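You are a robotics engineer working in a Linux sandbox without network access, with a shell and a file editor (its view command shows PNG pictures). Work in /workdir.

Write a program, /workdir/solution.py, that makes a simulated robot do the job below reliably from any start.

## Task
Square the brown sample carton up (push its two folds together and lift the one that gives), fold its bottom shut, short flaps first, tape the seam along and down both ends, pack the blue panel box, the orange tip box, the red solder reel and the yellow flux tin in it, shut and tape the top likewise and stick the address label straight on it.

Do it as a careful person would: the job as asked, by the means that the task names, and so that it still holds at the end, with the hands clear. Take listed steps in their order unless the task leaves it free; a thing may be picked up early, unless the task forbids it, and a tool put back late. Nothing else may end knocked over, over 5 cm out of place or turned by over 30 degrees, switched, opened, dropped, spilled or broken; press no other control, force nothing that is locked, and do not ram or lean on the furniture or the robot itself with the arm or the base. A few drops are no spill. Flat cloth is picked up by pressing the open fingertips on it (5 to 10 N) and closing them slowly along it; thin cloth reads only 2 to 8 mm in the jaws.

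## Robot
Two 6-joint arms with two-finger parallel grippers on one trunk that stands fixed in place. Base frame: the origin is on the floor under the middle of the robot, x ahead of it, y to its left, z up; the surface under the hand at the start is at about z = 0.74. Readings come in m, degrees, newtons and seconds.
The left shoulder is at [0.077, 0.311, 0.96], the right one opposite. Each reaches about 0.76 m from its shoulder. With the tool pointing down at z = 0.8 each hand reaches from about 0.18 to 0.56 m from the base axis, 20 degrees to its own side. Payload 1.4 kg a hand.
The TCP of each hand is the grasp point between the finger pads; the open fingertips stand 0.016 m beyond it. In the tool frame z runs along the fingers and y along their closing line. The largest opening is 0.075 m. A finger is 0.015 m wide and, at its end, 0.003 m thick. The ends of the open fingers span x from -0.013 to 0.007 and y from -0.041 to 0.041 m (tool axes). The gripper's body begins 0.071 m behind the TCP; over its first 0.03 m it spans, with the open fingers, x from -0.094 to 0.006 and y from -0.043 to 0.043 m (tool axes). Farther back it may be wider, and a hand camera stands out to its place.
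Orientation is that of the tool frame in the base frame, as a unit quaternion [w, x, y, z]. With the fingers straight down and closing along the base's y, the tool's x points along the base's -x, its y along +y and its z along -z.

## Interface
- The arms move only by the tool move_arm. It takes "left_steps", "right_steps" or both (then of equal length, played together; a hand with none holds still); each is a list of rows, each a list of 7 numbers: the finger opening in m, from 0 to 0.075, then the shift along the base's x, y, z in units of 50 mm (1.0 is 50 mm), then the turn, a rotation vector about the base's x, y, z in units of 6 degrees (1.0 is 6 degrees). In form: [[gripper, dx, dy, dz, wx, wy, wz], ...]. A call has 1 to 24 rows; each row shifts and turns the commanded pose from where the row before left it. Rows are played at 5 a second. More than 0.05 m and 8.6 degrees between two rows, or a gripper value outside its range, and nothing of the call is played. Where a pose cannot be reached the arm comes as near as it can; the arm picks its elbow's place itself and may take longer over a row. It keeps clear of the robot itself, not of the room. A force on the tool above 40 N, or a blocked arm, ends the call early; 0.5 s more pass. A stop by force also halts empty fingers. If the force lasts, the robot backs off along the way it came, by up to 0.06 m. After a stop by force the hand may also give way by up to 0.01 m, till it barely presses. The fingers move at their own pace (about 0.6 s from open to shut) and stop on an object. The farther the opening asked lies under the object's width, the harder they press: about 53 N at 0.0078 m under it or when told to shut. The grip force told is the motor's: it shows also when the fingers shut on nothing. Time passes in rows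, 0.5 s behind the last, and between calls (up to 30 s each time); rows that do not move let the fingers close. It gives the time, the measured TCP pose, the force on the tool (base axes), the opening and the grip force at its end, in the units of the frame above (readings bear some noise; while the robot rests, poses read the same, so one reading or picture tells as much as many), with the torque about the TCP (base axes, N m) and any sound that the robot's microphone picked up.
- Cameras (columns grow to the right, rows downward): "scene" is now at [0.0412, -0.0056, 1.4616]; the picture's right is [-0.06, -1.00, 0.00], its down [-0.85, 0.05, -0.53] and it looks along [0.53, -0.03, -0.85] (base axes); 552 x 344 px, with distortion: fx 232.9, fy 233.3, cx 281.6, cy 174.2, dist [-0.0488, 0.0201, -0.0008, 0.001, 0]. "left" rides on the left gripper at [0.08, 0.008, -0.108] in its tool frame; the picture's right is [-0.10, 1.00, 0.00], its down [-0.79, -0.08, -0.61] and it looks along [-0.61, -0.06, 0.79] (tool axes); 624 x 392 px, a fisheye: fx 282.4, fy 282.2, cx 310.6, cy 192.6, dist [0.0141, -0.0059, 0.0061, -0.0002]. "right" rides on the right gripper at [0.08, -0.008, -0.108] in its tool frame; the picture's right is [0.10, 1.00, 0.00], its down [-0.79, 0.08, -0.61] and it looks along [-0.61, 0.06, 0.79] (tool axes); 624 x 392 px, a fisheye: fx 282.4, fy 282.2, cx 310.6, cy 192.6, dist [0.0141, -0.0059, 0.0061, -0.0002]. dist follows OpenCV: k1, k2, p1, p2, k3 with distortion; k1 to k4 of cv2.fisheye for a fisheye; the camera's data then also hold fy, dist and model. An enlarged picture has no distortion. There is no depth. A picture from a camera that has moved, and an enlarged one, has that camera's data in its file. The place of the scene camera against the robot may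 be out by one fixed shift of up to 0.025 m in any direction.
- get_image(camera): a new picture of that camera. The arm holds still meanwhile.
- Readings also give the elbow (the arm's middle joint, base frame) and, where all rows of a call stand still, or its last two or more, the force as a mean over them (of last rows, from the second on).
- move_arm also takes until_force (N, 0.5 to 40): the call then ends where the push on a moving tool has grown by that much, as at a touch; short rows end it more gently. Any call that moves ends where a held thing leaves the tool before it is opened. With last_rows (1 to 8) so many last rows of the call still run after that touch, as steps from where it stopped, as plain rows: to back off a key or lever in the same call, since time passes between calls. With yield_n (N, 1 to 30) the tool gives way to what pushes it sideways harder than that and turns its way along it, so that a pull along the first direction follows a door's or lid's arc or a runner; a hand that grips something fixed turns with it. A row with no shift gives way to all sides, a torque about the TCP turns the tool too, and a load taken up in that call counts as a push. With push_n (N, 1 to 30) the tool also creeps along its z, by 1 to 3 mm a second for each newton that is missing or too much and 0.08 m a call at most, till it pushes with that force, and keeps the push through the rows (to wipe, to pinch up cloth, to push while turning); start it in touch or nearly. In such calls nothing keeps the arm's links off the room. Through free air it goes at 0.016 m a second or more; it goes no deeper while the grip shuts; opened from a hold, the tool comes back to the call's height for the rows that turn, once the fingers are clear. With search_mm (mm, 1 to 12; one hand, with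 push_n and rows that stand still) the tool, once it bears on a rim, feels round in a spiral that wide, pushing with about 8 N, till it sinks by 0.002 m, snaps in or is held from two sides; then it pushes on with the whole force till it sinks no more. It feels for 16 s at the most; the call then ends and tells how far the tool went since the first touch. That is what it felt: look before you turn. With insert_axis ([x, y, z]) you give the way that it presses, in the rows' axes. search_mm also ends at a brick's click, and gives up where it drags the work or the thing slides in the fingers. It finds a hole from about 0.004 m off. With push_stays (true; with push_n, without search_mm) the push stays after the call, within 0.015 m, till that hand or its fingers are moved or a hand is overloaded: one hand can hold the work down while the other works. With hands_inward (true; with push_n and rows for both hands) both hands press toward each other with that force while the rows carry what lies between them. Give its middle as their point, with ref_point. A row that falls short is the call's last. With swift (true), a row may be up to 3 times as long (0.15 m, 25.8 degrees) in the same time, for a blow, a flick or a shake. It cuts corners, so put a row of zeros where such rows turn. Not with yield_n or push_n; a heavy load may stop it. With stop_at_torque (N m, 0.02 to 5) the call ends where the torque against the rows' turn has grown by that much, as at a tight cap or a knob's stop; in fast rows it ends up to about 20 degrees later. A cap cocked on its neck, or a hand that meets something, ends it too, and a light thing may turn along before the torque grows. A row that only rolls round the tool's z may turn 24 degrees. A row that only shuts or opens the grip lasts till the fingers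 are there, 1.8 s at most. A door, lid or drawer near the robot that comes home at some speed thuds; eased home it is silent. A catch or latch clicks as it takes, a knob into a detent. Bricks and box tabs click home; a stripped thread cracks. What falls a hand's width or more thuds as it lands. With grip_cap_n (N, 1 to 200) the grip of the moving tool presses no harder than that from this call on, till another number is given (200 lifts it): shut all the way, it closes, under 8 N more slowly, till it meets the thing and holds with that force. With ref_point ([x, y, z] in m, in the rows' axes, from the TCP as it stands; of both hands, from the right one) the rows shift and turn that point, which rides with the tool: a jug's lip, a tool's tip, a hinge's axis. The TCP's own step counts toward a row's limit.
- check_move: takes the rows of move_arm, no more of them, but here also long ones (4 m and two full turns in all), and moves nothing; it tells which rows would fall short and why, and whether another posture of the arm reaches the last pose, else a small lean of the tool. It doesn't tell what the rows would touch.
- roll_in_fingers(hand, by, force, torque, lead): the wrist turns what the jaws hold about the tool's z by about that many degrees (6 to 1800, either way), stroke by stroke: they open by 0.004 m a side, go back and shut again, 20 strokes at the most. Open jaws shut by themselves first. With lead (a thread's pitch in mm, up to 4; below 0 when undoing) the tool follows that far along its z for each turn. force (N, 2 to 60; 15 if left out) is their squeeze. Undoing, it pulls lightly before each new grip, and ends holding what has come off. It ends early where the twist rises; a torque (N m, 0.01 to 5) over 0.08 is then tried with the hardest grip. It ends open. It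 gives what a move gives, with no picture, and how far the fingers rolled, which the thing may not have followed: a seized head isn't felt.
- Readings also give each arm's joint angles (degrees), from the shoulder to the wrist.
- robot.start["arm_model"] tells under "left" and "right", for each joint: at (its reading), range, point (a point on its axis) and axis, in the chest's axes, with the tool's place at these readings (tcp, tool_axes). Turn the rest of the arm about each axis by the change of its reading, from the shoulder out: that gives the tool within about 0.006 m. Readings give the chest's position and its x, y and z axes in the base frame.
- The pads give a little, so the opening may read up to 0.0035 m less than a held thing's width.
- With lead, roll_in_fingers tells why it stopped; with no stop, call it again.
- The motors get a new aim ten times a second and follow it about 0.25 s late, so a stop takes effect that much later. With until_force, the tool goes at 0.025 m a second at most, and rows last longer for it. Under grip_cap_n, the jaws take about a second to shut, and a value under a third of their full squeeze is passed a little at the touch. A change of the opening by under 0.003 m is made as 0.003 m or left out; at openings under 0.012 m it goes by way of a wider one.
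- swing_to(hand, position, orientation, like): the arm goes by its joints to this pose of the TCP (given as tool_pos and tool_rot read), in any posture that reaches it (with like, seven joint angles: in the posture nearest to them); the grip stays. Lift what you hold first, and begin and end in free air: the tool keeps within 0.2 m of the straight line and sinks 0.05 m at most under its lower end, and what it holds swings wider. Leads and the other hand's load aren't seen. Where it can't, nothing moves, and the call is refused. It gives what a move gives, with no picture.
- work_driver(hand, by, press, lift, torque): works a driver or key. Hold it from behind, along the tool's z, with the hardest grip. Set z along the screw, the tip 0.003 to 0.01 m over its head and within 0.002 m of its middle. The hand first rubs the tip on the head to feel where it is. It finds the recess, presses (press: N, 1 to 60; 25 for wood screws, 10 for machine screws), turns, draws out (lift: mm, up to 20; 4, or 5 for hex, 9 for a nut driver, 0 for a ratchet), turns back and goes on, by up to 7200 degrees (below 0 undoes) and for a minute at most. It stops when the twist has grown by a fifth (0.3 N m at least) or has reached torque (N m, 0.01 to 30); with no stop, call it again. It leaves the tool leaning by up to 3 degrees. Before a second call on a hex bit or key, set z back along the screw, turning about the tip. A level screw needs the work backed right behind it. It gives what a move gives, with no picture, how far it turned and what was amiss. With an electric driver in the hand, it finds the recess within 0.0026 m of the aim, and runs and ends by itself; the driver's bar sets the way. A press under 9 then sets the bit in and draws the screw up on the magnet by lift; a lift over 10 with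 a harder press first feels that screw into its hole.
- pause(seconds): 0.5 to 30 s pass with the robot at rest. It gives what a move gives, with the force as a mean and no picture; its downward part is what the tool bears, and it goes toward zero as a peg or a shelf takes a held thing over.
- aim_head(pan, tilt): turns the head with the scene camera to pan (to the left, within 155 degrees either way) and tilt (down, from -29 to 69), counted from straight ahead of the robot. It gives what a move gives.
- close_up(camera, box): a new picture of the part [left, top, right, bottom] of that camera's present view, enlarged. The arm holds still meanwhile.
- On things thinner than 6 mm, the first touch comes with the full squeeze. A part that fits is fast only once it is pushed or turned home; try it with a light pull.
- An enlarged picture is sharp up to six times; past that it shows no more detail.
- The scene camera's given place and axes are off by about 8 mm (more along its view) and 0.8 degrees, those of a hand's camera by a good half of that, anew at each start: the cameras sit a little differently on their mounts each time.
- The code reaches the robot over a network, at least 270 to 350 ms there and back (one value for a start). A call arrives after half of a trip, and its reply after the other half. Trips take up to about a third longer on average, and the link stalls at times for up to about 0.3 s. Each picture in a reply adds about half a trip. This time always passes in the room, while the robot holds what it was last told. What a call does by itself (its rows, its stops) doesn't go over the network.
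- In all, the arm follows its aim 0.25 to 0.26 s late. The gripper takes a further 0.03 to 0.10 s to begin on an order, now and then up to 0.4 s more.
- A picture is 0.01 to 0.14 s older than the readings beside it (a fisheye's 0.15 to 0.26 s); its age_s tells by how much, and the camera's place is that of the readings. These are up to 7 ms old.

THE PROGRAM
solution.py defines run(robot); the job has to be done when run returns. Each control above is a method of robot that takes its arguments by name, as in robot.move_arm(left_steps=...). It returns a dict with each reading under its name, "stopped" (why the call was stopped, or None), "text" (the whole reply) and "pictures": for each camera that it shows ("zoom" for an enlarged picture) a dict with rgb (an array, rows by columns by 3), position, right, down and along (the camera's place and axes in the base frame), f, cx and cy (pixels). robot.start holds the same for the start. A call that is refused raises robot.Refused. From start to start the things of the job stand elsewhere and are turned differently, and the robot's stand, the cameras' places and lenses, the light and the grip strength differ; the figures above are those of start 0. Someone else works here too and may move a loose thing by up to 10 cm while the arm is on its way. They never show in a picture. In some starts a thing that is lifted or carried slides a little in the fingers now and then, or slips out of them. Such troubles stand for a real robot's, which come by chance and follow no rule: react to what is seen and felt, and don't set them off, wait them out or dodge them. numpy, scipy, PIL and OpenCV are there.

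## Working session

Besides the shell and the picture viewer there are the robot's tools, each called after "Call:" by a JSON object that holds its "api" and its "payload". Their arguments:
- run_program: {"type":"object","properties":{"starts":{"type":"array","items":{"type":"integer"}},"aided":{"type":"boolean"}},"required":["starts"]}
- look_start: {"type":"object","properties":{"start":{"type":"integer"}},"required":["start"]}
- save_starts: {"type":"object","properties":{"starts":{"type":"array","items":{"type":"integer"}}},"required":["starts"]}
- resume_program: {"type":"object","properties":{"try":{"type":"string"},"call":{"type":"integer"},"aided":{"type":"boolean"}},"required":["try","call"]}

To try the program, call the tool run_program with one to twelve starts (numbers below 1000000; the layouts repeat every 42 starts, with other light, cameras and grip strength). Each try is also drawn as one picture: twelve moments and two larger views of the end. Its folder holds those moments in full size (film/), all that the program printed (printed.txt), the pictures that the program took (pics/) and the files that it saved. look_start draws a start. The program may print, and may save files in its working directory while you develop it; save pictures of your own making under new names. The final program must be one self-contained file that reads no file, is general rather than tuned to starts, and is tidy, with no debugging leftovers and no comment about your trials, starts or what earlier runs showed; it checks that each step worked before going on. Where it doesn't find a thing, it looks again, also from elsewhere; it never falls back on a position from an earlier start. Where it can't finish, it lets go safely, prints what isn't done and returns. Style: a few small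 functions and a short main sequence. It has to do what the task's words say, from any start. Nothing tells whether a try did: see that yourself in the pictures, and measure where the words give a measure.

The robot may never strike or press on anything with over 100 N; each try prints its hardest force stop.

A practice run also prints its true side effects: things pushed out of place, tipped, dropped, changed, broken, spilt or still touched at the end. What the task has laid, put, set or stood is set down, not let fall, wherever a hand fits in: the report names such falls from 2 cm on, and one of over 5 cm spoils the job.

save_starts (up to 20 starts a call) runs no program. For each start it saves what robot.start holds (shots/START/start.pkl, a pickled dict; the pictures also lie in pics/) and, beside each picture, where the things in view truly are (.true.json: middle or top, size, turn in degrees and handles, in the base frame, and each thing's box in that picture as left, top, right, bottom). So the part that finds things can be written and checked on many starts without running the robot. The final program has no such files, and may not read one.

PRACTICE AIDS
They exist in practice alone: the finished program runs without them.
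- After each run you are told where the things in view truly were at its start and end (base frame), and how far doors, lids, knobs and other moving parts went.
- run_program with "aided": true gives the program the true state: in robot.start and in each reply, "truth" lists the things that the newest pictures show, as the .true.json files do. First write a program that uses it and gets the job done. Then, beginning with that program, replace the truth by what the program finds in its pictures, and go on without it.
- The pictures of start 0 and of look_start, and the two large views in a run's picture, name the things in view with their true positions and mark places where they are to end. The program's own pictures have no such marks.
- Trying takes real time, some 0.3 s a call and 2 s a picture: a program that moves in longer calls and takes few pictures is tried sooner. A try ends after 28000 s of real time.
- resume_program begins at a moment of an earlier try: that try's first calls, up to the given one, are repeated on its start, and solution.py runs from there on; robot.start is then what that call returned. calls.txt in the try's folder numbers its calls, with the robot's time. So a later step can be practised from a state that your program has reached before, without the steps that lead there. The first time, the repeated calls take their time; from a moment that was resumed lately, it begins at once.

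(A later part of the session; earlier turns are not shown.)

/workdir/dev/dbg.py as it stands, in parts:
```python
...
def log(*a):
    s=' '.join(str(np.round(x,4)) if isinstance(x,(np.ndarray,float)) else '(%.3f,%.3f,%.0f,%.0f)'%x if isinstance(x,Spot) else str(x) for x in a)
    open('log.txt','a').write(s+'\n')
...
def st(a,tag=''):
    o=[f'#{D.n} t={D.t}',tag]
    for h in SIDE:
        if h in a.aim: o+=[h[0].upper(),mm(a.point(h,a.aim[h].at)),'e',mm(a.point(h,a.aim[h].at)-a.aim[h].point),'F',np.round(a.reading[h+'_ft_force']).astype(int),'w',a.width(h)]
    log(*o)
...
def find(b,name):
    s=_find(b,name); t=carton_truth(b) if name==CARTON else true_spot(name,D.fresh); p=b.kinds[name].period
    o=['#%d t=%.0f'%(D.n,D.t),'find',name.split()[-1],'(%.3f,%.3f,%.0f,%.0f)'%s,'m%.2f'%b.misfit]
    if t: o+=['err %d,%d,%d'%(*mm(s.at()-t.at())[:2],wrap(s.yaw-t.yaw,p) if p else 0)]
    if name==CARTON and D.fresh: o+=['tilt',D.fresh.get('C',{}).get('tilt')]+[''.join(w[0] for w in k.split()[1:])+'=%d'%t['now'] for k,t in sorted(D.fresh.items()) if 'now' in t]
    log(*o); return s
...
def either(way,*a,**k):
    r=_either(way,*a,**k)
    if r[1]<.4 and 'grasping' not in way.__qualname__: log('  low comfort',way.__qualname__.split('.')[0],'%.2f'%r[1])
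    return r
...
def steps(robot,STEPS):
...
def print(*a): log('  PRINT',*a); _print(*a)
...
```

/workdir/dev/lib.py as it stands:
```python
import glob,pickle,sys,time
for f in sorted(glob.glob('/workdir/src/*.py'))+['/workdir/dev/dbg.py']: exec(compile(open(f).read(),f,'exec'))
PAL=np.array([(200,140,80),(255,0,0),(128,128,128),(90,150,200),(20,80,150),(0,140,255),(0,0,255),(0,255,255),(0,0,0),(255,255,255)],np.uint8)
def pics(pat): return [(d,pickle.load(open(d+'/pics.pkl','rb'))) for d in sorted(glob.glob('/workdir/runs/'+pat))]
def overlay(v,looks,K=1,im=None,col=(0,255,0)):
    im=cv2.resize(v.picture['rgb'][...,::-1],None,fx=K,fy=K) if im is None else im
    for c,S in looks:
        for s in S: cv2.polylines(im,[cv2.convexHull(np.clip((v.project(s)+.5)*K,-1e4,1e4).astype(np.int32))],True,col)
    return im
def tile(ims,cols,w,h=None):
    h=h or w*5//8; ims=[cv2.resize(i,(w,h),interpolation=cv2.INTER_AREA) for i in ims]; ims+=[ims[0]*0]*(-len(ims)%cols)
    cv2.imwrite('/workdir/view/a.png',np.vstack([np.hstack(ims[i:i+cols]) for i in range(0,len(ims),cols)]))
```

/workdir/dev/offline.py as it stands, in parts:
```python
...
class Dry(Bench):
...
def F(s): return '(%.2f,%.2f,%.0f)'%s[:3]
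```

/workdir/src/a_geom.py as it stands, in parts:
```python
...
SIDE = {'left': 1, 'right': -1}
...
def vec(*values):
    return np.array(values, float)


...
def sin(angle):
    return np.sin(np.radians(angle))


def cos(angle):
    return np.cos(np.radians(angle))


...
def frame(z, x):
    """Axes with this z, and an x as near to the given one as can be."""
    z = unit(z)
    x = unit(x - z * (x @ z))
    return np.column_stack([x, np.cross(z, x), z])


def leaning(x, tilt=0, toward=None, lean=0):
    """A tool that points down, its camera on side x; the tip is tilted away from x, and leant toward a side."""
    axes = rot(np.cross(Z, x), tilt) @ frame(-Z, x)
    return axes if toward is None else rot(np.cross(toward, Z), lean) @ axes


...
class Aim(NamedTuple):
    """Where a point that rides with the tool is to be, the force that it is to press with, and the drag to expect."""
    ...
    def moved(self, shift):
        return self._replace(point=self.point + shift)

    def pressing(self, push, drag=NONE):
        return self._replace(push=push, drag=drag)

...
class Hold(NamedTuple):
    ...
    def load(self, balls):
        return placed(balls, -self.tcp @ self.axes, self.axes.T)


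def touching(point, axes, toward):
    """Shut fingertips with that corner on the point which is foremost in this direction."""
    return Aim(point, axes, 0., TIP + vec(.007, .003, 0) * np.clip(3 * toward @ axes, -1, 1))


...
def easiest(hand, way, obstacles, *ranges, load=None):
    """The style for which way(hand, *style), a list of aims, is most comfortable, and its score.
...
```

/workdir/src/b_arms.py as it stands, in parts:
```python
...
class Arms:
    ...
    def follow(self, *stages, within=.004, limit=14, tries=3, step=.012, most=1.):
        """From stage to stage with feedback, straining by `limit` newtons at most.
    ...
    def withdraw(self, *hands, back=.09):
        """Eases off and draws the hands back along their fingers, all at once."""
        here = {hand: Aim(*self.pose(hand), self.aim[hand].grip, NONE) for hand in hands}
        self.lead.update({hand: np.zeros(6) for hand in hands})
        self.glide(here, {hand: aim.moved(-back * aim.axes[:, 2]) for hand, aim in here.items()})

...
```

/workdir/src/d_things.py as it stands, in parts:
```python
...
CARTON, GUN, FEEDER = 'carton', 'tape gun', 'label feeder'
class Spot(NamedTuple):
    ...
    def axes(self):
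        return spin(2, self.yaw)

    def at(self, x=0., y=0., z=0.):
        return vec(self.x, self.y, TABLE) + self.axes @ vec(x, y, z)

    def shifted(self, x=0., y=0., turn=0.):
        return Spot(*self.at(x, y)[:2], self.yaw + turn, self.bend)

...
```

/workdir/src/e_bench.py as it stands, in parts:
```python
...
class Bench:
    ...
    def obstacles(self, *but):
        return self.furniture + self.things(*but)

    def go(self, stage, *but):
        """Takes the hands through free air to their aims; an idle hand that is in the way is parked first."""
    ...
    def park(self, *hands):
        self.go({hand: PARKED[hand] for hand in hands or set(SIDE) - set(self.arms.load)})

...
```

```bash
cd /workdir; cat dev/dbg.py; dev/lg 110_start0 tape2 60; ls runs/110_start0 runs/110_start0/film; python3 - <<'E'
import json,glob
for s in (0,1,2,3,6,7,8,9,12):
    for f in glob.glob(f'shots/{s}/pics/*scene*.true.json'):
        d=json.load(open(f))
        for t in (d if isinstance(d,list) else d.get('things',d)):
            if 'label' in str(t.get('name')): print(s,{k:v for k,v in t.items() if k!='box'})
E
```

```text
# ---- development hooks
import pickle, time, traceback
np.set_printoptions(precision=4, suppress=True, linewidth=220)
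class D: n=0; warn=0; truth={}; fresh={}; pics=[]; hist={}; t=0; keep=0; tag=''
def log(*a):
    s=' '.join(str(np.round(x,4)) if isinstance(x,(np.ndarray,float)) else '(%.3f,%.3f,%.0f,%.0f)'%x if isinstance(x,Spot) else str(x) for x in a)
    open('log.txt','a').write(s+'\n')
def mm(v): return np.round(np.asarray(v)*1000).astype(int)
_call=Arms.call
def call(s,name,**k):
    r=_call(s,name,**k); D.n+=1; D.t=r.get('t',D.t)
    T={t['name'].replace('brown sample carton','C'):t for t in r.get('truth',[])}
    if r.get('pictures'):
        D.fresh=T; D.truth.update(T)
        if D.keep:
            for pic in r['pictures'].values(): D.pics.append(dict(n=D.n,tag=D.tag,pic=pic,truth=T,reading={k:v for k,v in s.reading.items() if k not in('pictures','text','truth','arm_model')}))
    extra=[l for l in r['text'].split('\n') if not l.startswith(('left_','right_','chest','head','t: ','left joints','right joints','truth','stops so far','hardest press'))]
    if extra and name not in('close_up','get_image') and extra!=['heard: rip']: D.warn+=1; D.warn<40 and log('  !',D.n,name,str(extra).replace('; the commanded pose is now the measured one','').replace(' (the readings are from after the stop)','').replace(', approached as far as the arm can','')[:200])
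    return r
Arms.call=call
def st(a,tag=''):
    o=[f'#{D.n} t={D.t}',tag]
    for h in SIDE:
        if h in a.aim: o+=[h[0].upper(),mm(a.point(h,a.aim[h].at)),'e',mm(a.point(h,a.aim[h].at)-a.aim[h].point),'F',np.round(a.reading[h+'_ft_force']).astype(int),'w',a.width(h)]
    log(*o)
def ct():
    c=D.fresh.get('C'); o=[]
    if c: o+=['C',c['centre'],c['yaw'],c['tilt']]
    o+=[''.join(w[0] for w in k.split()[1:])+'=%d'%t['now'] for k,t in sorted(D.fresh.items()) if 'now' in t]
    log('    true',*o)
def dump(): pickle.dump(D.pics,open('pics.pkl','wb'))
def true_spot(name,T=None):
    T=T or D.truth; t=T.get({CARTON:'C',GUN:'red tape gun'}.get(name,name))
    if not t: return None
    s=Spot(*t['centre'][:2],t['yaw'])
    return s.shifted(.075) if name==CARTON else s
def errors(b):
    o=[]
    for n,s in b.spots.items():
        t=true_spot(n); p=b.kinds[n].period
        o.append(n.split()[-1]+(' ?' if not t else ' %d,%d,%d'%(*mm(s.at()-t.at())[:2],wrap(s.yaw-t.yaw,p) if p else 0)))
    return ' | '.join(o)
def mark(b,name):
    a=b.arms; robot=a.robot; a.robot=None; a.reading={k:v for k,v in a.reading.items() if k not in('pictures','truth','arm_model')}
    w=b.whole; keep=w.colour,w.picture; w.hue=None; w.colour=np.zeros(w.colour.shape,np.uint8); w.picture={k:v for k,v in w.picture.items() if k!='rgb'}
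    det=b.__dict__.pop('detail',None)
    import io,zlib
    class P(pickle.Pickler):
        def persistent_id(s,o): return o.__name__ if isinstance(o,type) and globals().get(o.__name__) is o else None
    f=io.BytesIO(); P(f).dump((D.n,b)); D.hist[name]=(D.n,zlib.compress(f.getvalue())); a.robot=robot; w.colour,w.picture=keep; b.detail=det
    pickle.dump(D.hist,open('state.pkl','wb')); log('== %s  call %d  t=%.0f'%(name,D.n,D.t))
def unmark(blob,robot=None):
    import io,zlib
    class U(pickle.Unpickler):
        def persistent_load(s,n): return globals()[n]
    D.n,b=U(io.BytesIO(zlib.decompress(blob))).load(); b.arms.robot=robot; return b
def carton_truth(b):
    T=D.fresh; k=b.kinds[CARTON]; c=T.get('C')
    if not c: return None
    if isinstance(k,Flat): return true_spot(CARTON,T)
    if isinstance(k,Tube): return Spot(*c['centre'][:2],c['yaw'])
    t=T.get('C inside')
    if k is LYING or k==LYING: return Spot(*c['centre'][:2],wrap(c['yaw']+90,180)-90).shifted(0,-.0375)
    if 'C left wall' in T and 'C right wall' in T:
        l,r=vec(*T['C left wall']['centre']),vec(*T['C right wall']['centre']); return Spot(*((l+r)/2)[:2],angle_of(*(r-l)[:2]))
    if t: return Spot(*t['top'][:2],t['yaw'])
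_find=Bench.find
def find(b,name):
    s=_find(b,name); t=carton_truth(b) if name==CARTON else true_spot(name,D.fresh); p=b.kinds[name].period
    o=['#%d t=%.0f'%(D.n,D.t),'find',name.split()[-1],'(%.3f,%.3f,%.0f,%.0f)'%s,'m%.2f'%b.misfit]
    if t: o+=['err %d,%d,%d'%(*mm(s.at()-t.at())[:2],wrap(s.yaw-t.yaw,p) if p else 0)]
    if name==CARTON and D.fresh: o+=['tilt',D.fresh.get('C',{}).get('tilt')]+[''.join(w[0] for w in k.split()[1:])+'=%d'%t['now'] for k,t in sorted(D.fresh.items()) if 'now' in t]
    log(*o); return s
Bench.find=find
_match=Bench.match
def match(b,name,*a):
    s=_match(b,name,*a)
    if s is None: log('   no match',name,'m%.2f'%b.misfit)
    return s
Bench.match=match
def V(f,v=1):
    def g(b):
        D.verbose=v
        try: f(b)
        finally: D.verbose=0
    return g
_together=together
def together(way,*a,**k):
    r=_together(way,*a,**k)
    if r[1]<.4 and 'at_folds' not in way.__qualname__: log('  low comfort',way.__qualname__.split('.')[0],'%.2f'%r[1])
    return r
_either=either
def either(way,*a,**k):
    r=_either(way,*a,**k)
    if r[1]<.4 and 'grasping' not in way.__qualname__: log('  low comfort',way.__qualname__.split('.')[0],'%.2f'%r[1])
    return r
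def peek(b,tag='',point=None,half=.19):
    b.close(b.spots[CARTON].at(z=.1) if point is None else point,half); st(b.arms,tag); ct()
RESUME=None
def steps(robot,STEPS):
    import base64
    global RESUME
    t=time.time(); b=None; names=[n for n,_ in STEPS]
    try:
        if RESUME:
            def off(e):
                r=unmark(base64.b64decode(e[1])).arms.reading
                return sum(norm(vec(*r[k])-robot.start[k]) for k in('left_tool_pos','right_tool_pos'))+1e-4*abs(r['t']-robot.start.get('t',0))
            RESUME=min(RESUME,key=off)
            b=unmark(base64.b64decode(RESUME[1]),robot); b.arms.reading={**b.arms.reading,**robot.start}; STEPS=STEPS[names.index(RESUME[0])+1:] if RESUME[0] in names else STEPS
        else: b=Bench(Arms(robot)); b.calibrate(); b.survey(); log(b.fix,'edges',mm([b.near,b.back,b.left,b.right])); mark(b,'survey')
        for name,f in STEPS:
            D.tag=name; D.b=b; f(b); mark(b,name)
    except Exception: log(traceback.format_exc()[-700:])
    log('real %.0f sim %.0f calls %d'%(time.time()-t,D.t,D.n)); dump()
def why(hand,aims,obstacles,load=None):
    c=comfort(hand,aims,obstacles,load); i=int(c.argmin()); aim=aims[i]; q=joints(hand,aim); m=np.minimum(q-LOW,HIGH-q)
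    if m.min()/14<=c[i]+1e-6: return '%s[%d] %.2f J%d=%.0f'%(hand[0],i,c[i],m.argmin()+1,q[m.argmin()])
    best=min(obstacles+TRUNK,key=lambda box: comfort(hand,[aim],[box],load)[0]+1e-6*(box is not TRUNK[0])); tool=hand_balls(aim.grip)
    if load is not None: tool=np.vstack([tool,load])
    B=arm_balls(hand,q,tool); g=best.gap(B); k=int((g+np.r_[np.full(13,-.03),-np.minimum(.2*(TIP[2]-tool[:,2]),.022)]).argmin())
    return '%s[%d] %.2f %s gap %d to %s'%(hand[0],i,c[i],'link%d'%k if k<13 else 'tool%s'%mm(tool[k-13,:3]),g[k]*1000,mm(best.middle))
_glide=Arms.glide
def glide(a,*S,**k):
    if D.split and len(S)>1: return all([glide(a,s,**k) for s in S])
    r=_glide(a,*S,**k); s=S[-1]
    if D.verbose>1: D.b.close(D.b.spots[CARTON].at(z=.08),.2)
    if D.verbose:
        o=['#%d'%D.n]
        for h in s: o+=[h[0].upper(),mm(a.point(h,s[h].at)-s[h].point),np.round(a.reading[h+'_ft_force']).astype(int),'w%d'%(a.width(h)*1000)]
        for h in s if D.joints else (): o+=['q',np.round(joints(h,s[h])).astype(int),np.round(np.delete(a.reading[h+'_joint angles'],2)).astype(int),'lead',np.round(a.lead[h],1)]
        if D.verbose>1: o+=[mm(D.fresh.get('C',{}).get('centre',[0,0])[:2]),D.fresh.get('C',{}).get('yaw'),D.fresh.get('C',{}).get('tilt')]+[''.join(w[0] for w in k.split()[1:])+'=%d'%t['now'] for k,t in sorted(D.fresh.items()) if 'now' in t and abs(t['now'])>1.5]
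        if D.zs: o+=['%s=%d'%(''.join(w[0] for w in k.split()),round(t['centre'][2]*1000-740)) for k,t in sorted(D.fresh.items()) if k.startswith('C ') and 'centre' in t]
        log(*o)
    return r
Arms.glide=glide; D.verbose=0; D.joints=0; D.split=0; D.zs=0
def overlay(view,looks,name):
    im=view.picture['rgb'][...,::-1].copy()
    for c,solids in looks:
        for s in solids: cv2.polylines(im,[cv2.convexHull(view.project(s).astype(np.int32))],True,(0,255,0),1)
    cv2.imwrite(name,im)
_fit=View.fit
def fit(v,looks,*a):
    r=_fit(v,looks,*a)
    if 'roller_error' in looks.__qualname__: overlay(v,looks(r),'ov%d.png'%D.n); log('   roller',mm(r[:2]),r[2])
    return r
View.fit=fit
def flip(b): b.spots[CARTON]=b.spots[CARTON].shifted(turn=-180)
def shot(b,half=.13): b.close(b.spots[CARTON].at(z=.12),half); cv2.imwrite('shot%d.png'%D.n,b.detail.picture['rgb'][...,::-1])
_unmark=unmark
def unmark(blob,robot=None):
    b=_unmark(blob,robot)
    b.kinds.update({k:v for k,v in ITEMS.items()})
    if robot and not hasattr(b,'tables'):
        b.tables={'scene':b.table,**{h:table_colour(robot.get_image(camera=h)['pictures'][h]) for h in SIDE}}; D.n+=2
    return b
_m2=Bench.match
def m2(b,name,view,g):
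    s=_m2(b,name,view,g)
    if view.fisheye:
        overlay(view,b.kinds[name].looks(s or g[0]),'ov%d.png'%D.n)
        if s: log('   hand sees',name.split()[0],mm(s.at()-g[0].at())[:2],'%.0f m%.2f'%(s.yaw-g[0].yaw,b.misfit))
    return s
Bench.match=m2
_lic=lies_in_carton
def lies_in_carton(b,h,name):
    r=_lic(b,h,name); t=D.fresh.get(name); sp=b.spots[CARTON]
    log('   in carton',name.split()[0],r,*([mm((vec(*t['centre'])-sp.at())@sp.axes),'yaw %.0f'%wrap(t['yaw']-sp.yaw,180),'tilt',t.get('tilt')] if t else [])); return r
_taped=taped
def taped(b):
    r=_taped(b); sp=b.spots[CARTON]; v=b.detail
    log('   taped',r,[int(100*min(norm(v.hue_at([on_top(b,sp,x,y)])-v.hue_at([on_top(b,sp,x,s) for s in(-.05,.05)])) for y in(-.011,.011))) for x in np.linspace(-.1,.1,11)]); return r
_g2=Arms.glide
def g2(a,*S,**k):
    n=len(a.sounds); r=_g2(a,*S,**k)
    if D.roll and 'right' in S[-1]:
        aim=S[-1]['right']; sp=D.b.spots[CARTON]; o=on_top(D.b,sp); A=sp.axes; x=[]
        if D.roll>1:
            D.b.close(sp.at(.1,0,D.b.kinds[CARTON].rim),.09); cv2.imwrite('r%d.png'%D.n,D.b.detail.picture['rgb'][...,::-1]); c=carton_truth(D.b); g=D.fresh.get('red tape gun')
            x=['C',mm((c.at()-sp.at())@A)[:2] if c else '','G',mm((vec(*g['centre'])-o)@A) if g else '']
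        log('#%d'%D.n,'aim',mm((aim.point-o)@A),'at',mm((a.point('right',aim.at)-o)@A),'F',np.round(vec(*a.reading['right_ft_force'])@A).astype(int),a.sounds[n:].replace('heard: ',''),*x)
    return r
Arms.glide=g2; D.roll=0; D.rollv=0
_rt=roll_tape
def roll_tape(b,s):
    D.roll=D.rollv
    try: return _rt(b,s)
    finally: D.roll=0
_print=print
def print(*a): log('  PRINT',*a); _print(*a)
_hs=handle_seen
def handle_seen(b,s):
    r=_hs(b,s); log('   handle seen',mm((r.at()-s.at())@s.axes)[1]); return r
runs/110_start0
== tape2 call 920 t=1848
#921 t=1848 find feeder (0.357,0.292,-103,0) m0.17 err 1,-1,0
 low comfort at_label -0.03
 low comfort at_label 0.28
#923 t=1853 find feeder (0.357,0.292,-103,0) m0.17 err 1,-1,0
#928 t=1864 find feeder (0.356,0.292,-103,0) m0.14 err 0,-1,0
#930 t=1866 find feeder (0.357,0.292,-103,0) m0.16 err 1,-1,0
#935 t=1878 find feeder (0.354,0.293,-103,0) m0.11 err -2,0,0
#937 t=1880 find feeder (0.357,0.292,-103,0) m0.16 err 1,-1,0
#942 t=1892 find feeder (0.354,0.293,-103,0) m0.11 err -2,0,0
#944 t=1894 find feeder (0.357,0.293,-103,0) m0.16 err 1,0,0
#949 t=1905 find feeder (0.354,0.293,-103,0) m0.11 err -2,0,0
#951 t=1908 find feeder (0.357,0.293,-103,0) m0.15 err 1,0,0
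#956 t=1919 find feeder (0.354,0.293,-103,0) m0.11 err -2,0,0
solution.py", line 2065, in steps
 f(b); shot(b,.17)
 take_label(bench)
 slide_feeder(bench, next((goal for goal in goals if at_label(bench, goal.shifted(0, -.01))[1] > .6), goals[-1]))
<run_path>.Trouble: the label feeder does not slide
real 1861 sim 1919 calls 956
runs/110_start0:
calls.txt
film
film.png
log.txt
ov287.png
ov380.png
ov507.png
ov535.png
ov563.png
ov57.png
ov600.png
ov771.png
ov880.png
pics
pics.pkl
printed.txt
shot123.png
shot137.png
shot192.png
shot243.png
shot420.png
shot464.png
shot625.png
shot659.png
shot727.png
shot76.png
shot920.png
solution.py
state.pkl

runs/110_start0/film:
00_0s.png
01_45s.png
02_95s.png
03_155s.png
04_275s.png
05_434s.png
06_696s.png
07_859s.png
08_1057s.png
09_1305s.png
10_1608s.png
11_1920s.png
0 {'name': 'address label', 'centre': [0.324, 0.3, 0.815], 'size': [0.062, 0.1, 0.0], 'yaw': -103.0, 'tilt': 0, 'foot_top_z': [0.814, 0.816]}
0 {'name': 'label feeder', 'centre': [0.356, 0.293, 0.777], 'size': [0.12, 0.118, 0.075], 'yaw': -103.0, 'tilt': 0, 'foot_top_z': [0.74, 0.815]}
1 {'name': 'address label', 'centre': [0.448, 0.335, 0.815], 'size': [0.062, 0.1, 0.0], 'yaw': -90.0, 'tilt': 0, 'foot_top_z': [0.814, 0.816]}
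1 {'name': 'label feeder', 'centre': [0.481, 0.335, 0.777], 'size': [0.12, 0.118, 0.075], 'yaw': -90.0, 'tilt': 0, 'foot_top_z': [0.74, 0.815]}
2 {'name': 'address label', 'centre': [0.445, 0.285, 0.815], 'size': [0.062, 0.1, 0.0], 'yaw': -96.0, 'tilt': 0, 'foot_top_z': [0.814, 0.816]}
2 {'name': 'label feeder', 'centre': [0.477, 0.282, 0.777], 'size': [0.12, 0.118, 0.075], 'yaw': -96.0, 'tilt': 0, 'foot_top_z': [0.74, 0.815]}
3 {'name': 'address label', 'centre': [0.398, 0.335, 0.815], 'size': [0.062, 0.1, 0.0], 'yaw': -90.0, 'tilt': 0, 'foot_top_z': [0.814, 0.816]}
3 {'name': 'label feeder', 'centre': [0.431, 0.335, 0.777], 'size': [0.12, 0.118, 0.075], 'yaw': -90.0, 'tilt': 0, 'foot_top_z': [0.74, 0.815]}
6 {'name': 'address label', 'centre': [0.299, 0.355, 0.815], 'size': [0.062, 0.1, 0.0], 'yaw': -122.0, 'tilt': 0, 'foot_top_z': [0.814, 0.816]}
6 {'name': 'label feeder', 'centre': [0.327, 0.338, 0.777], 'size': [0.12, 0.118, 0.075], 'yaw': -122.0, 'tilt': 0, 'foot_top_z': [0.74, 0.815]}
7 {'name': 'address label', 'centre': [0.348, 0.235, 0.815], 'size': [0.062, 0.1, 0.0], 'yaw': -90.0, 'tilt': 0, 'foot_top_z': [0.814, 0.816]}
7 {'name': 'label feeder', 'centre': [0.381, 0.235, 0.777], 'size': [0.12, 0.118, 0.075], 'yaw': -90.0, 'tilt': 0, 'foot_top_z': [0.74, 0.815]}
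8 {'name': 'address label', 'centre': [0.235, 0.345, 0.815], 'size': [0.062, 0.1, 0.0], 'yaw': -88.0, 'tilt': 0, 'foot_top_z': [0.814, 0.816]}
8 {'name': 'label feeder', 'centre': [0.268, 0.346, 0.777], 'size': [0.12, 0.118, 0.075], 'yaw': -88.0, 'tilt': 0, 'foot_top_z': [0.74, 0.815]}
9 {'name': 'address label', 'centre': [0.348, 0.285, 0.815], 'size': [0.062, 0.1, 0.0], 'yaw': -90.0, 'tilt': 0, 'foot_top_z': [0.814, 0.816]}
9 {'name': 'label feeder', 'centre': [0.381, 0.285, 0.777], 'size': [0.12, 0.118, 0.075], 'yaw': -90.0, 'tilt': 0, 'foot_top_z': [0.74, 0.815]}
12 {'name': 'address label', 'centre': [0.238, 0.247, 0.815], 'size': [0.062, 0.1, 0.0], 'yaw': -80.0, 'tilt': 0, 'foot_top_z': [0.814, 0.816]}
12 {'name': 'label feeder', 'centre': [0.271, 0.253, 0.777], 'size': [0.12, 0.118, 0.075], 'yaw': -80.0, 'tilt': 0, 'foot_top_z': [0.74, 0.815]}
```

View /workdir/runs/110_start8/film.png

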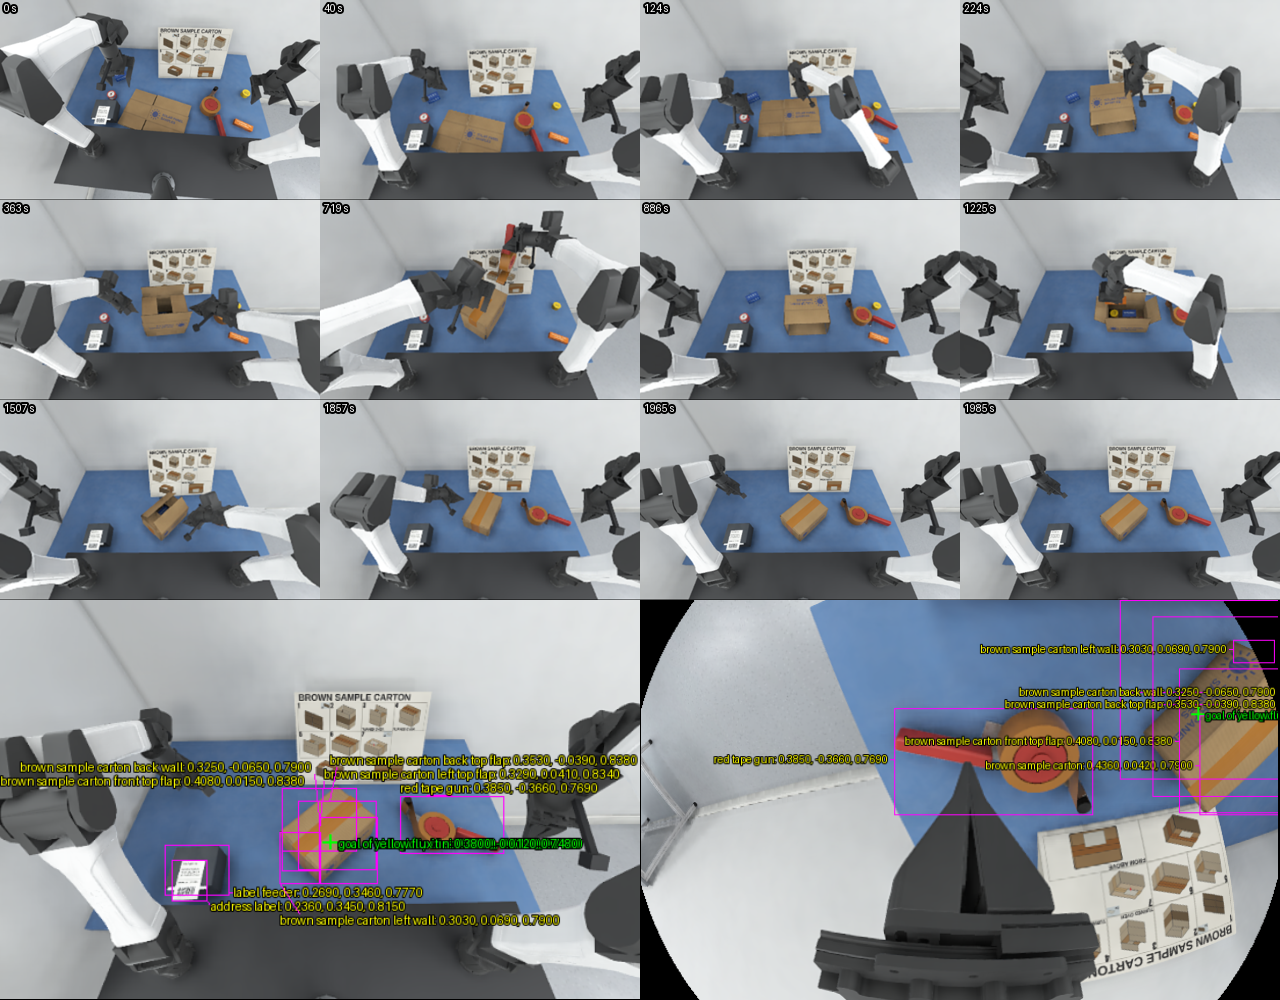

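```bash
cd /workdir; ls shots; python3 - <<'E'
import json,glob
for s in range(20):
    for f in glob.glob(f'shots/{s}/pics/*scene*.true.json'):
        d=json.load(open(f))
        for t in (d if isinstance(d,list) else d.get('things',d)):
            if 'feeder' in str(t.get('name')): print(s,t['centre'],t['yaw'])
E
grep -h "find feeder" runs/110_start[678]/log.txt | cut -c1-80 | tail -32; cat dev/offline.py
```

```text
0
1
10
11
12
13
14
15
16
17
18
19
2
3
4
5
6
7
8
9
0 [0.356, 0.293, 0.777] -103.0
1 [0.481, 0.335, 0.777] -90.0
2 [0.477, 0.282, 0.777] -96.0
3 [0.431, 0.335, 0.777] -90.0
4 [0.481, 0.285, 0.777] -90.0
5 [0.513, 0.308, 0.777] -92.0
6 [0.327, 0.338, 0.777] -122.0
7 [0.381, 0.235, 0.777] -90.0
8 [0.268, 0.346, 0.777] -88.0
9 [0.381, 0.285, 0.777] -90.0
10 [0.431, 0.285, 0.777] -90.0
11 [0.481, 0.285, 0.777] -90.0
12 [0.271, 0.253, 0.777] -80.0
13 [0.434, 0.369, 0.777] -94.0
14 [0.403, 0.197, 0.777] -79.0
15 [0.263, 0.357, 0.777] -92.0
16 [0.314, 0.326, 0.777] -92.0
17 [0.431, 0.335, 0.777] -90.0
18 [0.38, 0.237, 0.777] -98.0
19 [0.329, 0.334, 0.777] -98.0
#878 t=1704 find feeder (0.326,0.337,-122,0) m0.14 err -1,-1,0
#882 t=1715 find feeder (0.324,0.336,-124,0) m0.15 err -3,-2,-1
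#884 t=1716 find feeder (0.326,0.337,-122,0) m0.13 err -1,-1,0
#889 t=1728 find feeder (0.324,0.337,-122,0) m0.13 err -3,-1,0
#891 t=1729 find feeder (0.326,0.337,-122,0) m0.14 err -1,-1,0
#895 t=1740 find feeder (0.325,0.336,-123,0) m0.15 err -2,-2,-1
#897 t=1742 find feeder (0.326,0.337,-122,0) m0.13 err -1,-1,0
#903 t=1754 find feeder (0.324,0.337,-122,0) m0.13 err -3,-1,0
#28 t=46 find feeder (0.381,0.234,-89,0) m0.16 err 0,-1,0
#883 t=1791 find feeder (0.381,0.234,-90,0) m0.15 err 0,-1,0
#885 t=1796 find feeder (0.381,0.234,-90,0) m0.16 err 0,-1,0
#890 t=1807 find feeder (0.381,0.234,-90,0) m0.15 err 0,-1,0
#892 t=1809 find feeder (0.381,0.234,-90,0) m0.16 err 0,-1,0
#897 t=1820 find feeder (0.381,0.234,-90,0) m0.15 err 0,-1,0
#899 t=1823 find feeder (0.381,0.234,-90,0) m0.16 err 0,-1,0
#904 t=1834 find feeder (0.381,0.234,-89,0) m0.15 err 0,-1,0
#906 t=1836 find feeder (0.381,0.234,-90,0) m0.16 err 0,-1,0
#912 t=1848 find feeder (0.381,0.234,-89,0) m0.15 err 0,-1,0
#914 t=1850 find feeder (0.381,0.234,-90,0) m0.16 err 0,-1,0
#919 t=1861 find feeder (0.381,0.234,-89,0) m0.16 err 0,-1,0
#28 t=44 find feeder (0.263,0.349,-87,0) m0.07 err -5,3,0
#985 t=1890 find feeder (0.264,0.350,-87,0) m0.07 err -4,4,0
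#987 t=1893 find feeder (0.263,0.350,-87,0) m0.06 err -5,4,0
#995 t=1908 find feeder (0.264,0.350,-87,0) m0.07 err -4,4,0
#997 t=1912 find feeder (0.264,0.350,-87,0) m0.06 err -4,4,0
#1005 t=1926 find feeder (0.263,0.350,-87,0) m0.06 err -5,4,0
#1007 t=1931 find feeder (0.263,0.350,-87,0) m0.05 err -5,4,0
#1015 t=1945 find feeder (0.263,0.350,-87,0) m0.06 err -5,4,0
#1017 t=1950 find feeder (0.263,0.350,-87,0) m0.06 err -5,4,0
#1025 t=1964 find feeder (0.264,0.350,-87,0) m0.06 err -5,4,0
#1027 t=1969 find feeder (0.264,0.350,-87,0) m0.06 err -5,4,0
#1035 t=1983 find feeder (0.264,0.349,-87,0) m0.06 err -5,3,0
exec(open('/workdir/dev/lib.py').read())
import json,os
os.makedirs('/tmp/fake',exist_ok=True); os.chdir('/tmp/fake')
def truth(s):
    o={}
    for c in ('left','right','scene'):
        d=json.load(open(f'/workdir/shots/{s}/pics/000_{c}.true.json'))
        for t in d['things']: o[t['name'].replace('brown sample carton','C')]=t
    return o
exec(open('/workdir/dev/fake.py').read().split("if __name__")[0].replace("S={}; exec(open('/workdir/solution.py').read(),S);","S=globals();"))
SCORES=[]
class Dry(Bench):
    def __init__(s,n):
        T=truth(n); s.arms=Arms(Fake(n)); s.kinds={GUN:Gun(),CARTON:Flat(),FEEDER:Feeder(),**ITEMS}; s.n=n
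        if 'C' not in T: t=T['C inside']; T['C']=dict(centre=Spot(*t['top'][:2],t['yaw']).at(0,.042),yaw=t['yaw'])
        if 'red tape gun' not in T: T['red tape gun']=dict(centre=(.369,-.356),yaw=10)
        s.spots={k:true_spot(k,T) for k in s.kinds}; g=s.spots[GUN]; s.near=max(.18,g.x-.195); far=g.x+.5; s.back=far-.21; s.left=g.y+.865; s.right=g.y-.32
        s.furniture=[Box(vec(s.near+.35,0,TABLE-.1),vec(.36,1,.1)),Box(vec(far,(s.left+s.right)/2,.9),vec(.21,.24,.16)),Box(vec(.5,s.left+.22,1),vec(1,.2,1))]
        s.park()
    def find(s,name): return s.spots[name]
_tog=together
def together(*a,**k):
    r=_tog(*a,**k); SCORES.append(r[1]); return r
_eit=either
def either(*a,**k):
    r=_eit(*a,**k); SCORES.append(r[1]); return r
def F(s): return '(%.2f,%.2f,%.0f)'%s[:3]
```

```bash
cd /workdir; cat > dev/y1.py <<'E'
def t(b):
    a=b.arms; f=b.spots[FEEDER]; side=f.axes[:,0]
    def way(hand,lean):
        aim=touching(f.at(.06,0,.045),leaning(-X,0,-side,lean),-side)
        return [aim.moved(.03*side+.07*Z),aim.moved(.02*side),aim]
    S,sc=either(way,b.obstacles(FEEDER),(30,45,20),hands=['left']); log(sc)
    b.go(S[0]); a.follow(S[1]); aim=S[2]['left']
    for p in (5,10,15,20):
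        a.follow({'left':aim.moved(-.01*side).pressing(-p*side)},tries=1); st(a,p); b.find(FEEDER)
    a.withdraw('left'); b.park()
    # the plate's edge
    for z in (.80,.85,.88,.9,.92):
        aim=Aim(vec(.26,.2,z),leaning(Y)); b.go({'left':aim})
        r=a.robot.check_move(left_steps=[[0,-.1,0,0,0,0,0]]*24); log(z,r['text'][:330])
def run(robot):
    steps(robot,[('survey',0),('t',t)])
E
dev/res "110_start0:survey" dev/y1.py
```

```text
runs/110_start0 survey call 32
20:39:35
```

Call:
{"api": "resume_program", "payload": {"try": "110_start0", "call": 32, "aided": true}}

```text
start 0: the program ran to its end; ended at 84 s after 24 calls; force stops 0; side effects: none; picture: runs/111_start0/film.png
truly, at the start (base frame, m): brown sample carton middle [0.383, 0.045, 0.742], turned -84.0 degrees; blue panel box middle [0.605, 0.133, 0.759], turned -42.0 degrees; brown sample carton inside top [0.341, 0.041, 0.818], turned -84.0 degrees; orange tip box middle [0.675, -0.425, 0.752], turned 100.0 degrees; red solder reel middle [0.546, 0.259, 0.756], turned 84.0 degrees; yellow flux tin middle [0.498, -0.507, 0.755], turned 174.0 degrees; address label middle [0.324, 0.3, 0.815], turned -103.0 degrees; label feeder middle [0.356, 0.293, 0.777], turned -103.0 degrees; red tape gun middle [0.419, -0.306, 0.769], turned 10.0 degrees; brown sample carton right bottom flap middle [0.32, -0.148, 0.744], turned to -0.0 degrees (shut 90.0, open 0.0); brown sample carton back bottom flap middle [0.313, -0.113, 0.751], turned to 0.0 degrees (shut 90.0, open 0.0); brown sample carton right wall middle [0.402, -0.139, 0.744], turned to 2.0 degrees (shut 90.0, open 0.0)
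truly, at the end (base frame, m): brown sample carton middle [0.383, 0.045, 0.742], turned -84.0 degrees; blue panel box middle [0.605, 0.133, 0.759], turned -42.0 degrees; brown sample carton inside top [0.341, 0.041, 0.818], turned -84.0 degrees; orange tip box middle [0.675, -0.425, 0.752], turned 100.0 degrees; red solder reel middle [0.546, 0.259, 0.756], turned 84.0 degrees; yellow flux tin middle [0.498, -0.507, 0.755], turned 174.0 degrees; address label middle [0.333, 0.342, 0.815], turned -104.0 degrees; label feeder middle [0.365, 0.334, 0.777], turned -104.0 degrees; brown sample carton left bottom flap middle [0.297, 0.071, 0.748], turned to 0.0 degrees (shut 90.0, open 0.0); brown sample carton left wall middle [0.379, 0.08, 0.748], turned to 2.0 degrees (shut 90.0, open 0.0); brown sample carton front bottom flap middle [0.297, 0.036, 0.742], turned to 0.0 degrees (shut 90.0, open 0.0); brown sample carton left top flap middle [0.461, 0.088, 0.748], turned to 0.0 degrees (shut 90.0, open 0.0); red tape gun middle [0.419, -0.306, 0.769], turned 10.0 degrees; brown sample carton front top flap middle [0.469, 0.054, 0.742], turned to 0.0 degrees (shut 90.0, open 0.0); brown sample carton right bottom flap middle [0.32, -0.148, 0.744], turned to -0.0 degrees (shut 90.0, open 0.0); brown sample carton back bottom flap middle [0.313, -0.113, 0.751], turned to 0.0 degrees (shut 90.0, open 0.0)
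truly, parts that move: brown sample carton right bottom flap turns from 90 (shut) to 0 (open) degrees: -0 at the start, -0 to -0 on the way, -0 at the end; brown sample carton back bottom flap turns from 90 (shut) to 0 (open) degrees: 0 at the start, 0 to 0 on the way, 0 at the end; brown sample carton right wall turns from 90 (shut) to 0 (open) degrees: 2 at the start, 2 to 2 on the way, 2 at the end; brown sample carton left bottom flap turns from 90 (shut) to 0 (open) degrees: 0 at the start, 0 to 0 on the way, 0 at the end; brown sample carton left wall turns from 90 (shut) to 0 (open) degrees: 2 at the start, 2 to 2 on the way, 2 at the end; brown sample carton back wall turns from 90 (shut) to 0 (open) degrees: 178 at the start, 178 to 178 on the way, 178 at the end; brown sample carton back top flap turns from 90 (shut) to 0 (open) degrees: 0 at the start, 0 to 0 on the way, 0 at the end; brown sample carton front top flap turns from 90 (shut) to 0 (open) degrees: 0 at the start, 0 to 0 on the way, 0 at the end
```

```bash
cd /workdir; grep '^==' runs/110_start0/log.txt | head -2; cat runs/111*/log.txt | cut -c1-400
```

```text
== survey  call 32  t=45
== aside  call 76  t=126
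1.0
#35 t=56.8 5 L [341 236 785] e [-5 -7  0] F [ -5 -10   3] w 0.0 R [ 251 -399  989] e [ 1  1 -1] F [0 0 0] w 0.0
#36 t=57 find feeder (0.357,0.292,-103,0) m0.12 err 1,-1,0
#37 t=58.9 10 L [341 237 786] e [-4 -6  1] F [ -3 -14   3] w 0.0 R [ 251 -399  989] e [ 1  1 -1] F [ 0 -1 -1] w 0.0
#38 t=59 find feeder (0.357,0.292,-103,0) m0.12 err 1,-1,0
#39 t=60.9 15 L [346 252 788] e [0 9 3] F [ -3 -10  -1] w 0.0 R [ 251 -399  989] e [ 1  1 -1] F [-1  0  0] w 0.0
#40 t=61 find feeder (0.361,0.306,-104,0) m0.12 err 0,-2,0
#41 t=62.7 20 L [349 278 792] e [ 3 35  7] F [ -2 -11  -2] w 0.0 R [ 251 -399  989] e [ 1  1 -1] F [1 0 0] w 0.0
#42 t=63 find feeder (0.366,0.332,-105,0) m0.16 err 1,-2,-1
0.8 left hand would fall short: row 16, 17, 18, 19, 20, 21, 22, 23, 24 (row 16: the arm would meet the robot's body; short by 0.004 m and 0.0 degrees; no clear posture reaches the last pose from here)
0.85 left hand would fall short: row 20, 21, 22, 23, 24 (row 20: the arm would meet the robot's body; short by 0.005 m and 0.0 degrees; no clear posture reaches the last pose from here)
0.88 every row is in reach
0.9 every row is in reach
0.92 every row is in reach
== t  call 51  t=83
real 23 sim 83 calls 51
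```

```bash
cd /workdir; dev/mk dev/dbg.py; cat dev/lib.py | head -12; cat > /tmp/l1.py <<'E'
exec(open('/workdir/dev/offline.py').read())
def pin(h,side,g,x,z,grip,b):
    a,w,_=h.axes.T; n=sin(b)*a+cos(b)*Z; u=-cos(b)*a+sin(b)*Z
    zz=-cos(g)*u+sin(g)*w
    return Aim(h.at(x,0,z),frame(zz,side*w),grip)
for n in range(20):
    B=Dry(n); f=B.spots[FEEDER]; H=f.shifted(0,-.048,90); obs=B.furniture
    o=[]
    for hand in SIDE:
        for b in (45,60,70,76):
            def way(hand,side,g):
                c=vec(-.035-.012+.0375*sin(b), .075+.004-.0375*cos(b))
                return [pin(H,side,g,c[0],c[1]+.04,.075,b),pin(H,side,g,*c,.075,b),pin(H,side,g,-.018*cos(b),.075+.018*sin(b),0,b),pin(H,side,g,-.02,.075+.11,0,b)]
            s,sc=easiest(hand,way,obs,(-1,1),(0,15,-15,30,-30,42,-42))
            o.append('%s%d:%+d,%3d %5.2f'%(hand[0],b,*s,sc))
    print('%2d'%n,F(f),' | '.join(o))
E
python3 /tmp/l1.py
```

```text
20:43:03
import glob,pickle,sys,time
for f in sorted(glob.glob('/workdir/src/*.py'))+['/workdir/dev/dbg.py']: exec(compile(open(f).read(),f,'exec'))
PAL=np.array([(200,140,80),(255,0,0),(128,128,128),(90,150,200),(20,80,150),(0,140,255),(0,0,255),(0,255,255),(0,0,0),(255,255,255)],np.uint8)
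def pics(pat): return [(d,pickle.load(open(d+'/pics.pkl','rb'))) for d in sorted(glob.glob('/workdir/runs/'+pat))]
def overlay(v,looks,K=1,im=None,col=(0,255,0)):
    im=cv2.resize(v.picture['rgb'][...,::-1],None,fx=K,fy=K) if im is None else im
    for c,S in looks:
        for s in S: cv2.polylines(im,[cv2.convexHull(np.clip((v.project(s)+.5)*K,-1e4,1e4).astype(np.int32))],True,col)
    return im
def tile(ims,cols,w,h=None):
    h=h or w*5//8; ims=[cv2.resize(i,(w,h),interpolation=cv2.INTER_AREA) for i in ims]; ims+=[ims[0]*0]*(-len(ims)%cols)
    cv2.imwrite('/workdir/view/a.png',np.vstack([np.hstack(ims[i:i+cols]) for i in range(0,len(ims),cols)]))
 0 (0.36,0.29,-103) l45:-1,-42  0.26 | l60:-1,-15  0.94 | l70:-1,  0  1.00 | l76:-1,  0  1.00 | r45:-1, 30 -0.93 | r60:-1, 42  0.23 | r70:-1, 42  0.42 | r76:-1, 15 -0.19
 1 (0.48,0.34,-90) l45:-1,  0  1.00 | l60:-1,  0  1.00 | l70:-1,  0  1.00 | l76:-1,  0  1.00 | r45:-1,  0 -0.16 | r60:-1,  0 -0.16 | r70:-1,  0 -0.16 | r76:-1,  0 -0.16
 2 (0.48,0.28,-96) l45:-1,  0  1.00 | l60:-1,  0  1.00 | l70:-1,  0  1.00 | l76:-1,  0  1.00 | r45:-1, 42  0.85 | r60:-1,  0 -0.16 | r70:-1,  0 -0.16 | r76:-1,  0 -0.16
 3 (0.43,0.34,-90) l45:-1,-15  0.94 | l60:-1,  0  1.00 | l70:-1,  0  1.00 | l76:-1,  0  1.00 | r45:-1, 42  0.85 | r60:-1,  0 -0.16 | r70:-1,  0 -0.16 | r76:-1,  0 -0.16
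 4 (0.48,0.28,-90) l45:-1,  0  1.00 | l60:-1,  0  1.00 | l70:-1,  0  1.00 | l76:-1,  0  1.00 | r45:-1, 42  0.85 | r60:-1, 42  0.71 | r70:-1,  0 -0.16 | r76:-1,  0 -0.16
 5 (0.51,0.31,-92) l45:-1,  0  1.00 | l60:-1,  0  1.00 | l70:-1,  0  1.00 | l76:-1,  0  1.00 | r45:-1,  0 -0.16 | r60:-1,  0 -0.16 | r70:-1,  0 -0.16 | r76:-1,  0 -0.16
 6 (0.33,0.34,-122) l45:-1,-30  0.33 | l60:-1,-15  0.85 | l70:-1,  0  1.00 | l76:-1,  0  1.00 | r45:-1,  0 -1.60 | r60:-1, 42 -0.84 | r70:-1, 42 -0.31 | r76:-1, 42 -0.31
 7 (0.38,0.23,-90) l45:+1, 30  0.45 | l60:+1,  0  0.97 | l70:-1,  0  1.00 | l76:-1,  0  1.00 | r45:-1, 42 -0.18 | r60:-1, 30  0.91 | r70:-1, 30  0.91 | r76:-1, 30  0.91
 8 (0.27,0.35,-88) l45:-1,-42 -1.69 | l60:-1,-42 -1.40 | l70:-1,-42 -1.18 | l76:-1,-42 -0.93 | r45:+1, 42 -2.52 | r60:+1, 42 -2.46 | r70:-1, 42 -2.04 | r76:-1, 42 -1.51
 9 (0.38,0.28,-90) l45:-1,-30  0.50 | l60:-1,-15  0.94 | l70:-1,  0  1.00 | l76:-1,  0  1.00 | r45:-1, 42 -0.18 | r60:-1, 42  0.85 | r70:-1, 42  0.85 | r76:-1, 42  0.85
10 (0.43,0.28,-90) l45:+1, 15  0.94 | l60:-1,  0  1.00 | l70:-1,  0  1.00 | l76:-1,  0  1.00 | r45:-1, 30  0.91 | r60:-1, 42  0.85 | r70:-1, 42  0.85 | r76:-1,  0 -0.16
11 (0.48,0.28,-90) l45:-1,  0  1.00 | l60:-1,  0  1.00 | l70:-1,  0  1.00 | l76:-1,  0  1.00 | r45:-1, 42  0.85 | r60:-1, 42  0.71 | r70:-1,  0 -0.16 | r76:-1,  0 -0.16
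12 (0.27,0.25,-80) l45:+1, 42 -1.50 | l60:+1, 42 -0.93 | l70:+1, 42 -0.54 | l76:+1, 42 -0.29 | r45:+1, 42 -1.50 | r60:+1, 42 -1.77 | r70:-1, 42 -1.80 | r76:-1, 42 -1.28
13 (0.43,0.37,-94) l45:-1,  0  1.00 | l60:-1,  0  1.00 | l70:-1,  0  1.00 | l76:-1,  0  1.00 | r45:-1,  0 -0.16 | r60:-1,  0 -0.16 | r70:-1,  0 -0.16 | r76:-1,  0 -0.16
14 (0.40,0.20,-79) l45:+1, 15  0.94 | l60:+1,  0  0.97 | l70:+1,  0  0.97 | l76:+1,  0  0.97 | r45:-1, 42  0.70 | r60:-1, 15  0.97 | r70:-1, 15  0.97 | r76:-1, 30  0.91
15 (0.26,0.36,-92) l45:-1,-42 -1.51 | l60:-1,-42 -1.10 | l70:-1,-42 -0.78 | l76:-1,-42 -0.79 | r45:+1, 30 -2.80 | r60:+1, 42 -2.76 | r70:-1, 42 -2.28 | r76:-1, 42 -1.60
16 (0.31,0.33,-92) l45:-1,-30 -0.61 | l60:-1,-42  0.74 | l70:-1,-15  0.91 | l76:-1,  0  1.00 | r45:-1, 30 -1.59 | r60:-1, 30 -0.62 | r70:-1, 42  0.14 | r76:-1, 15 -0.19
17 (0.43,0.34,-90) l45:-1,-15  0.94 | l60:-1,  0  1.00 | l70:-1,  0  1.00 | l76:-1,  0  1.00 | r45:-1, 42  0.85 | r60:-1,  0 -0.16 | r70:-1,  0 -0.16 | r76:-1,  0 -0.16
18 (0.38,0.24,-98) l45:-1,-30  0.82 | l60:-1,-15  0.94 | l70:-1,  0  1.00 | l76:-1,  0  1.00 | r45:-1, 15 -0.36 | r60:-1, 30  0.91 | r70:-1, 42  0.85 | r76:-1, 42  0.85
19 (0.33,0.33,-98) l45:-1,-15 -0.74 | l60:-1,  0  0.53 | l70:-1,  0  1.00 | l76:-1,  0  1.00 | r45:-1, 15 -1.61 | r60:-1, 30 -0.25 | r70:-1, 15 -0.19 | r76:-1, 15 -0.19
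```

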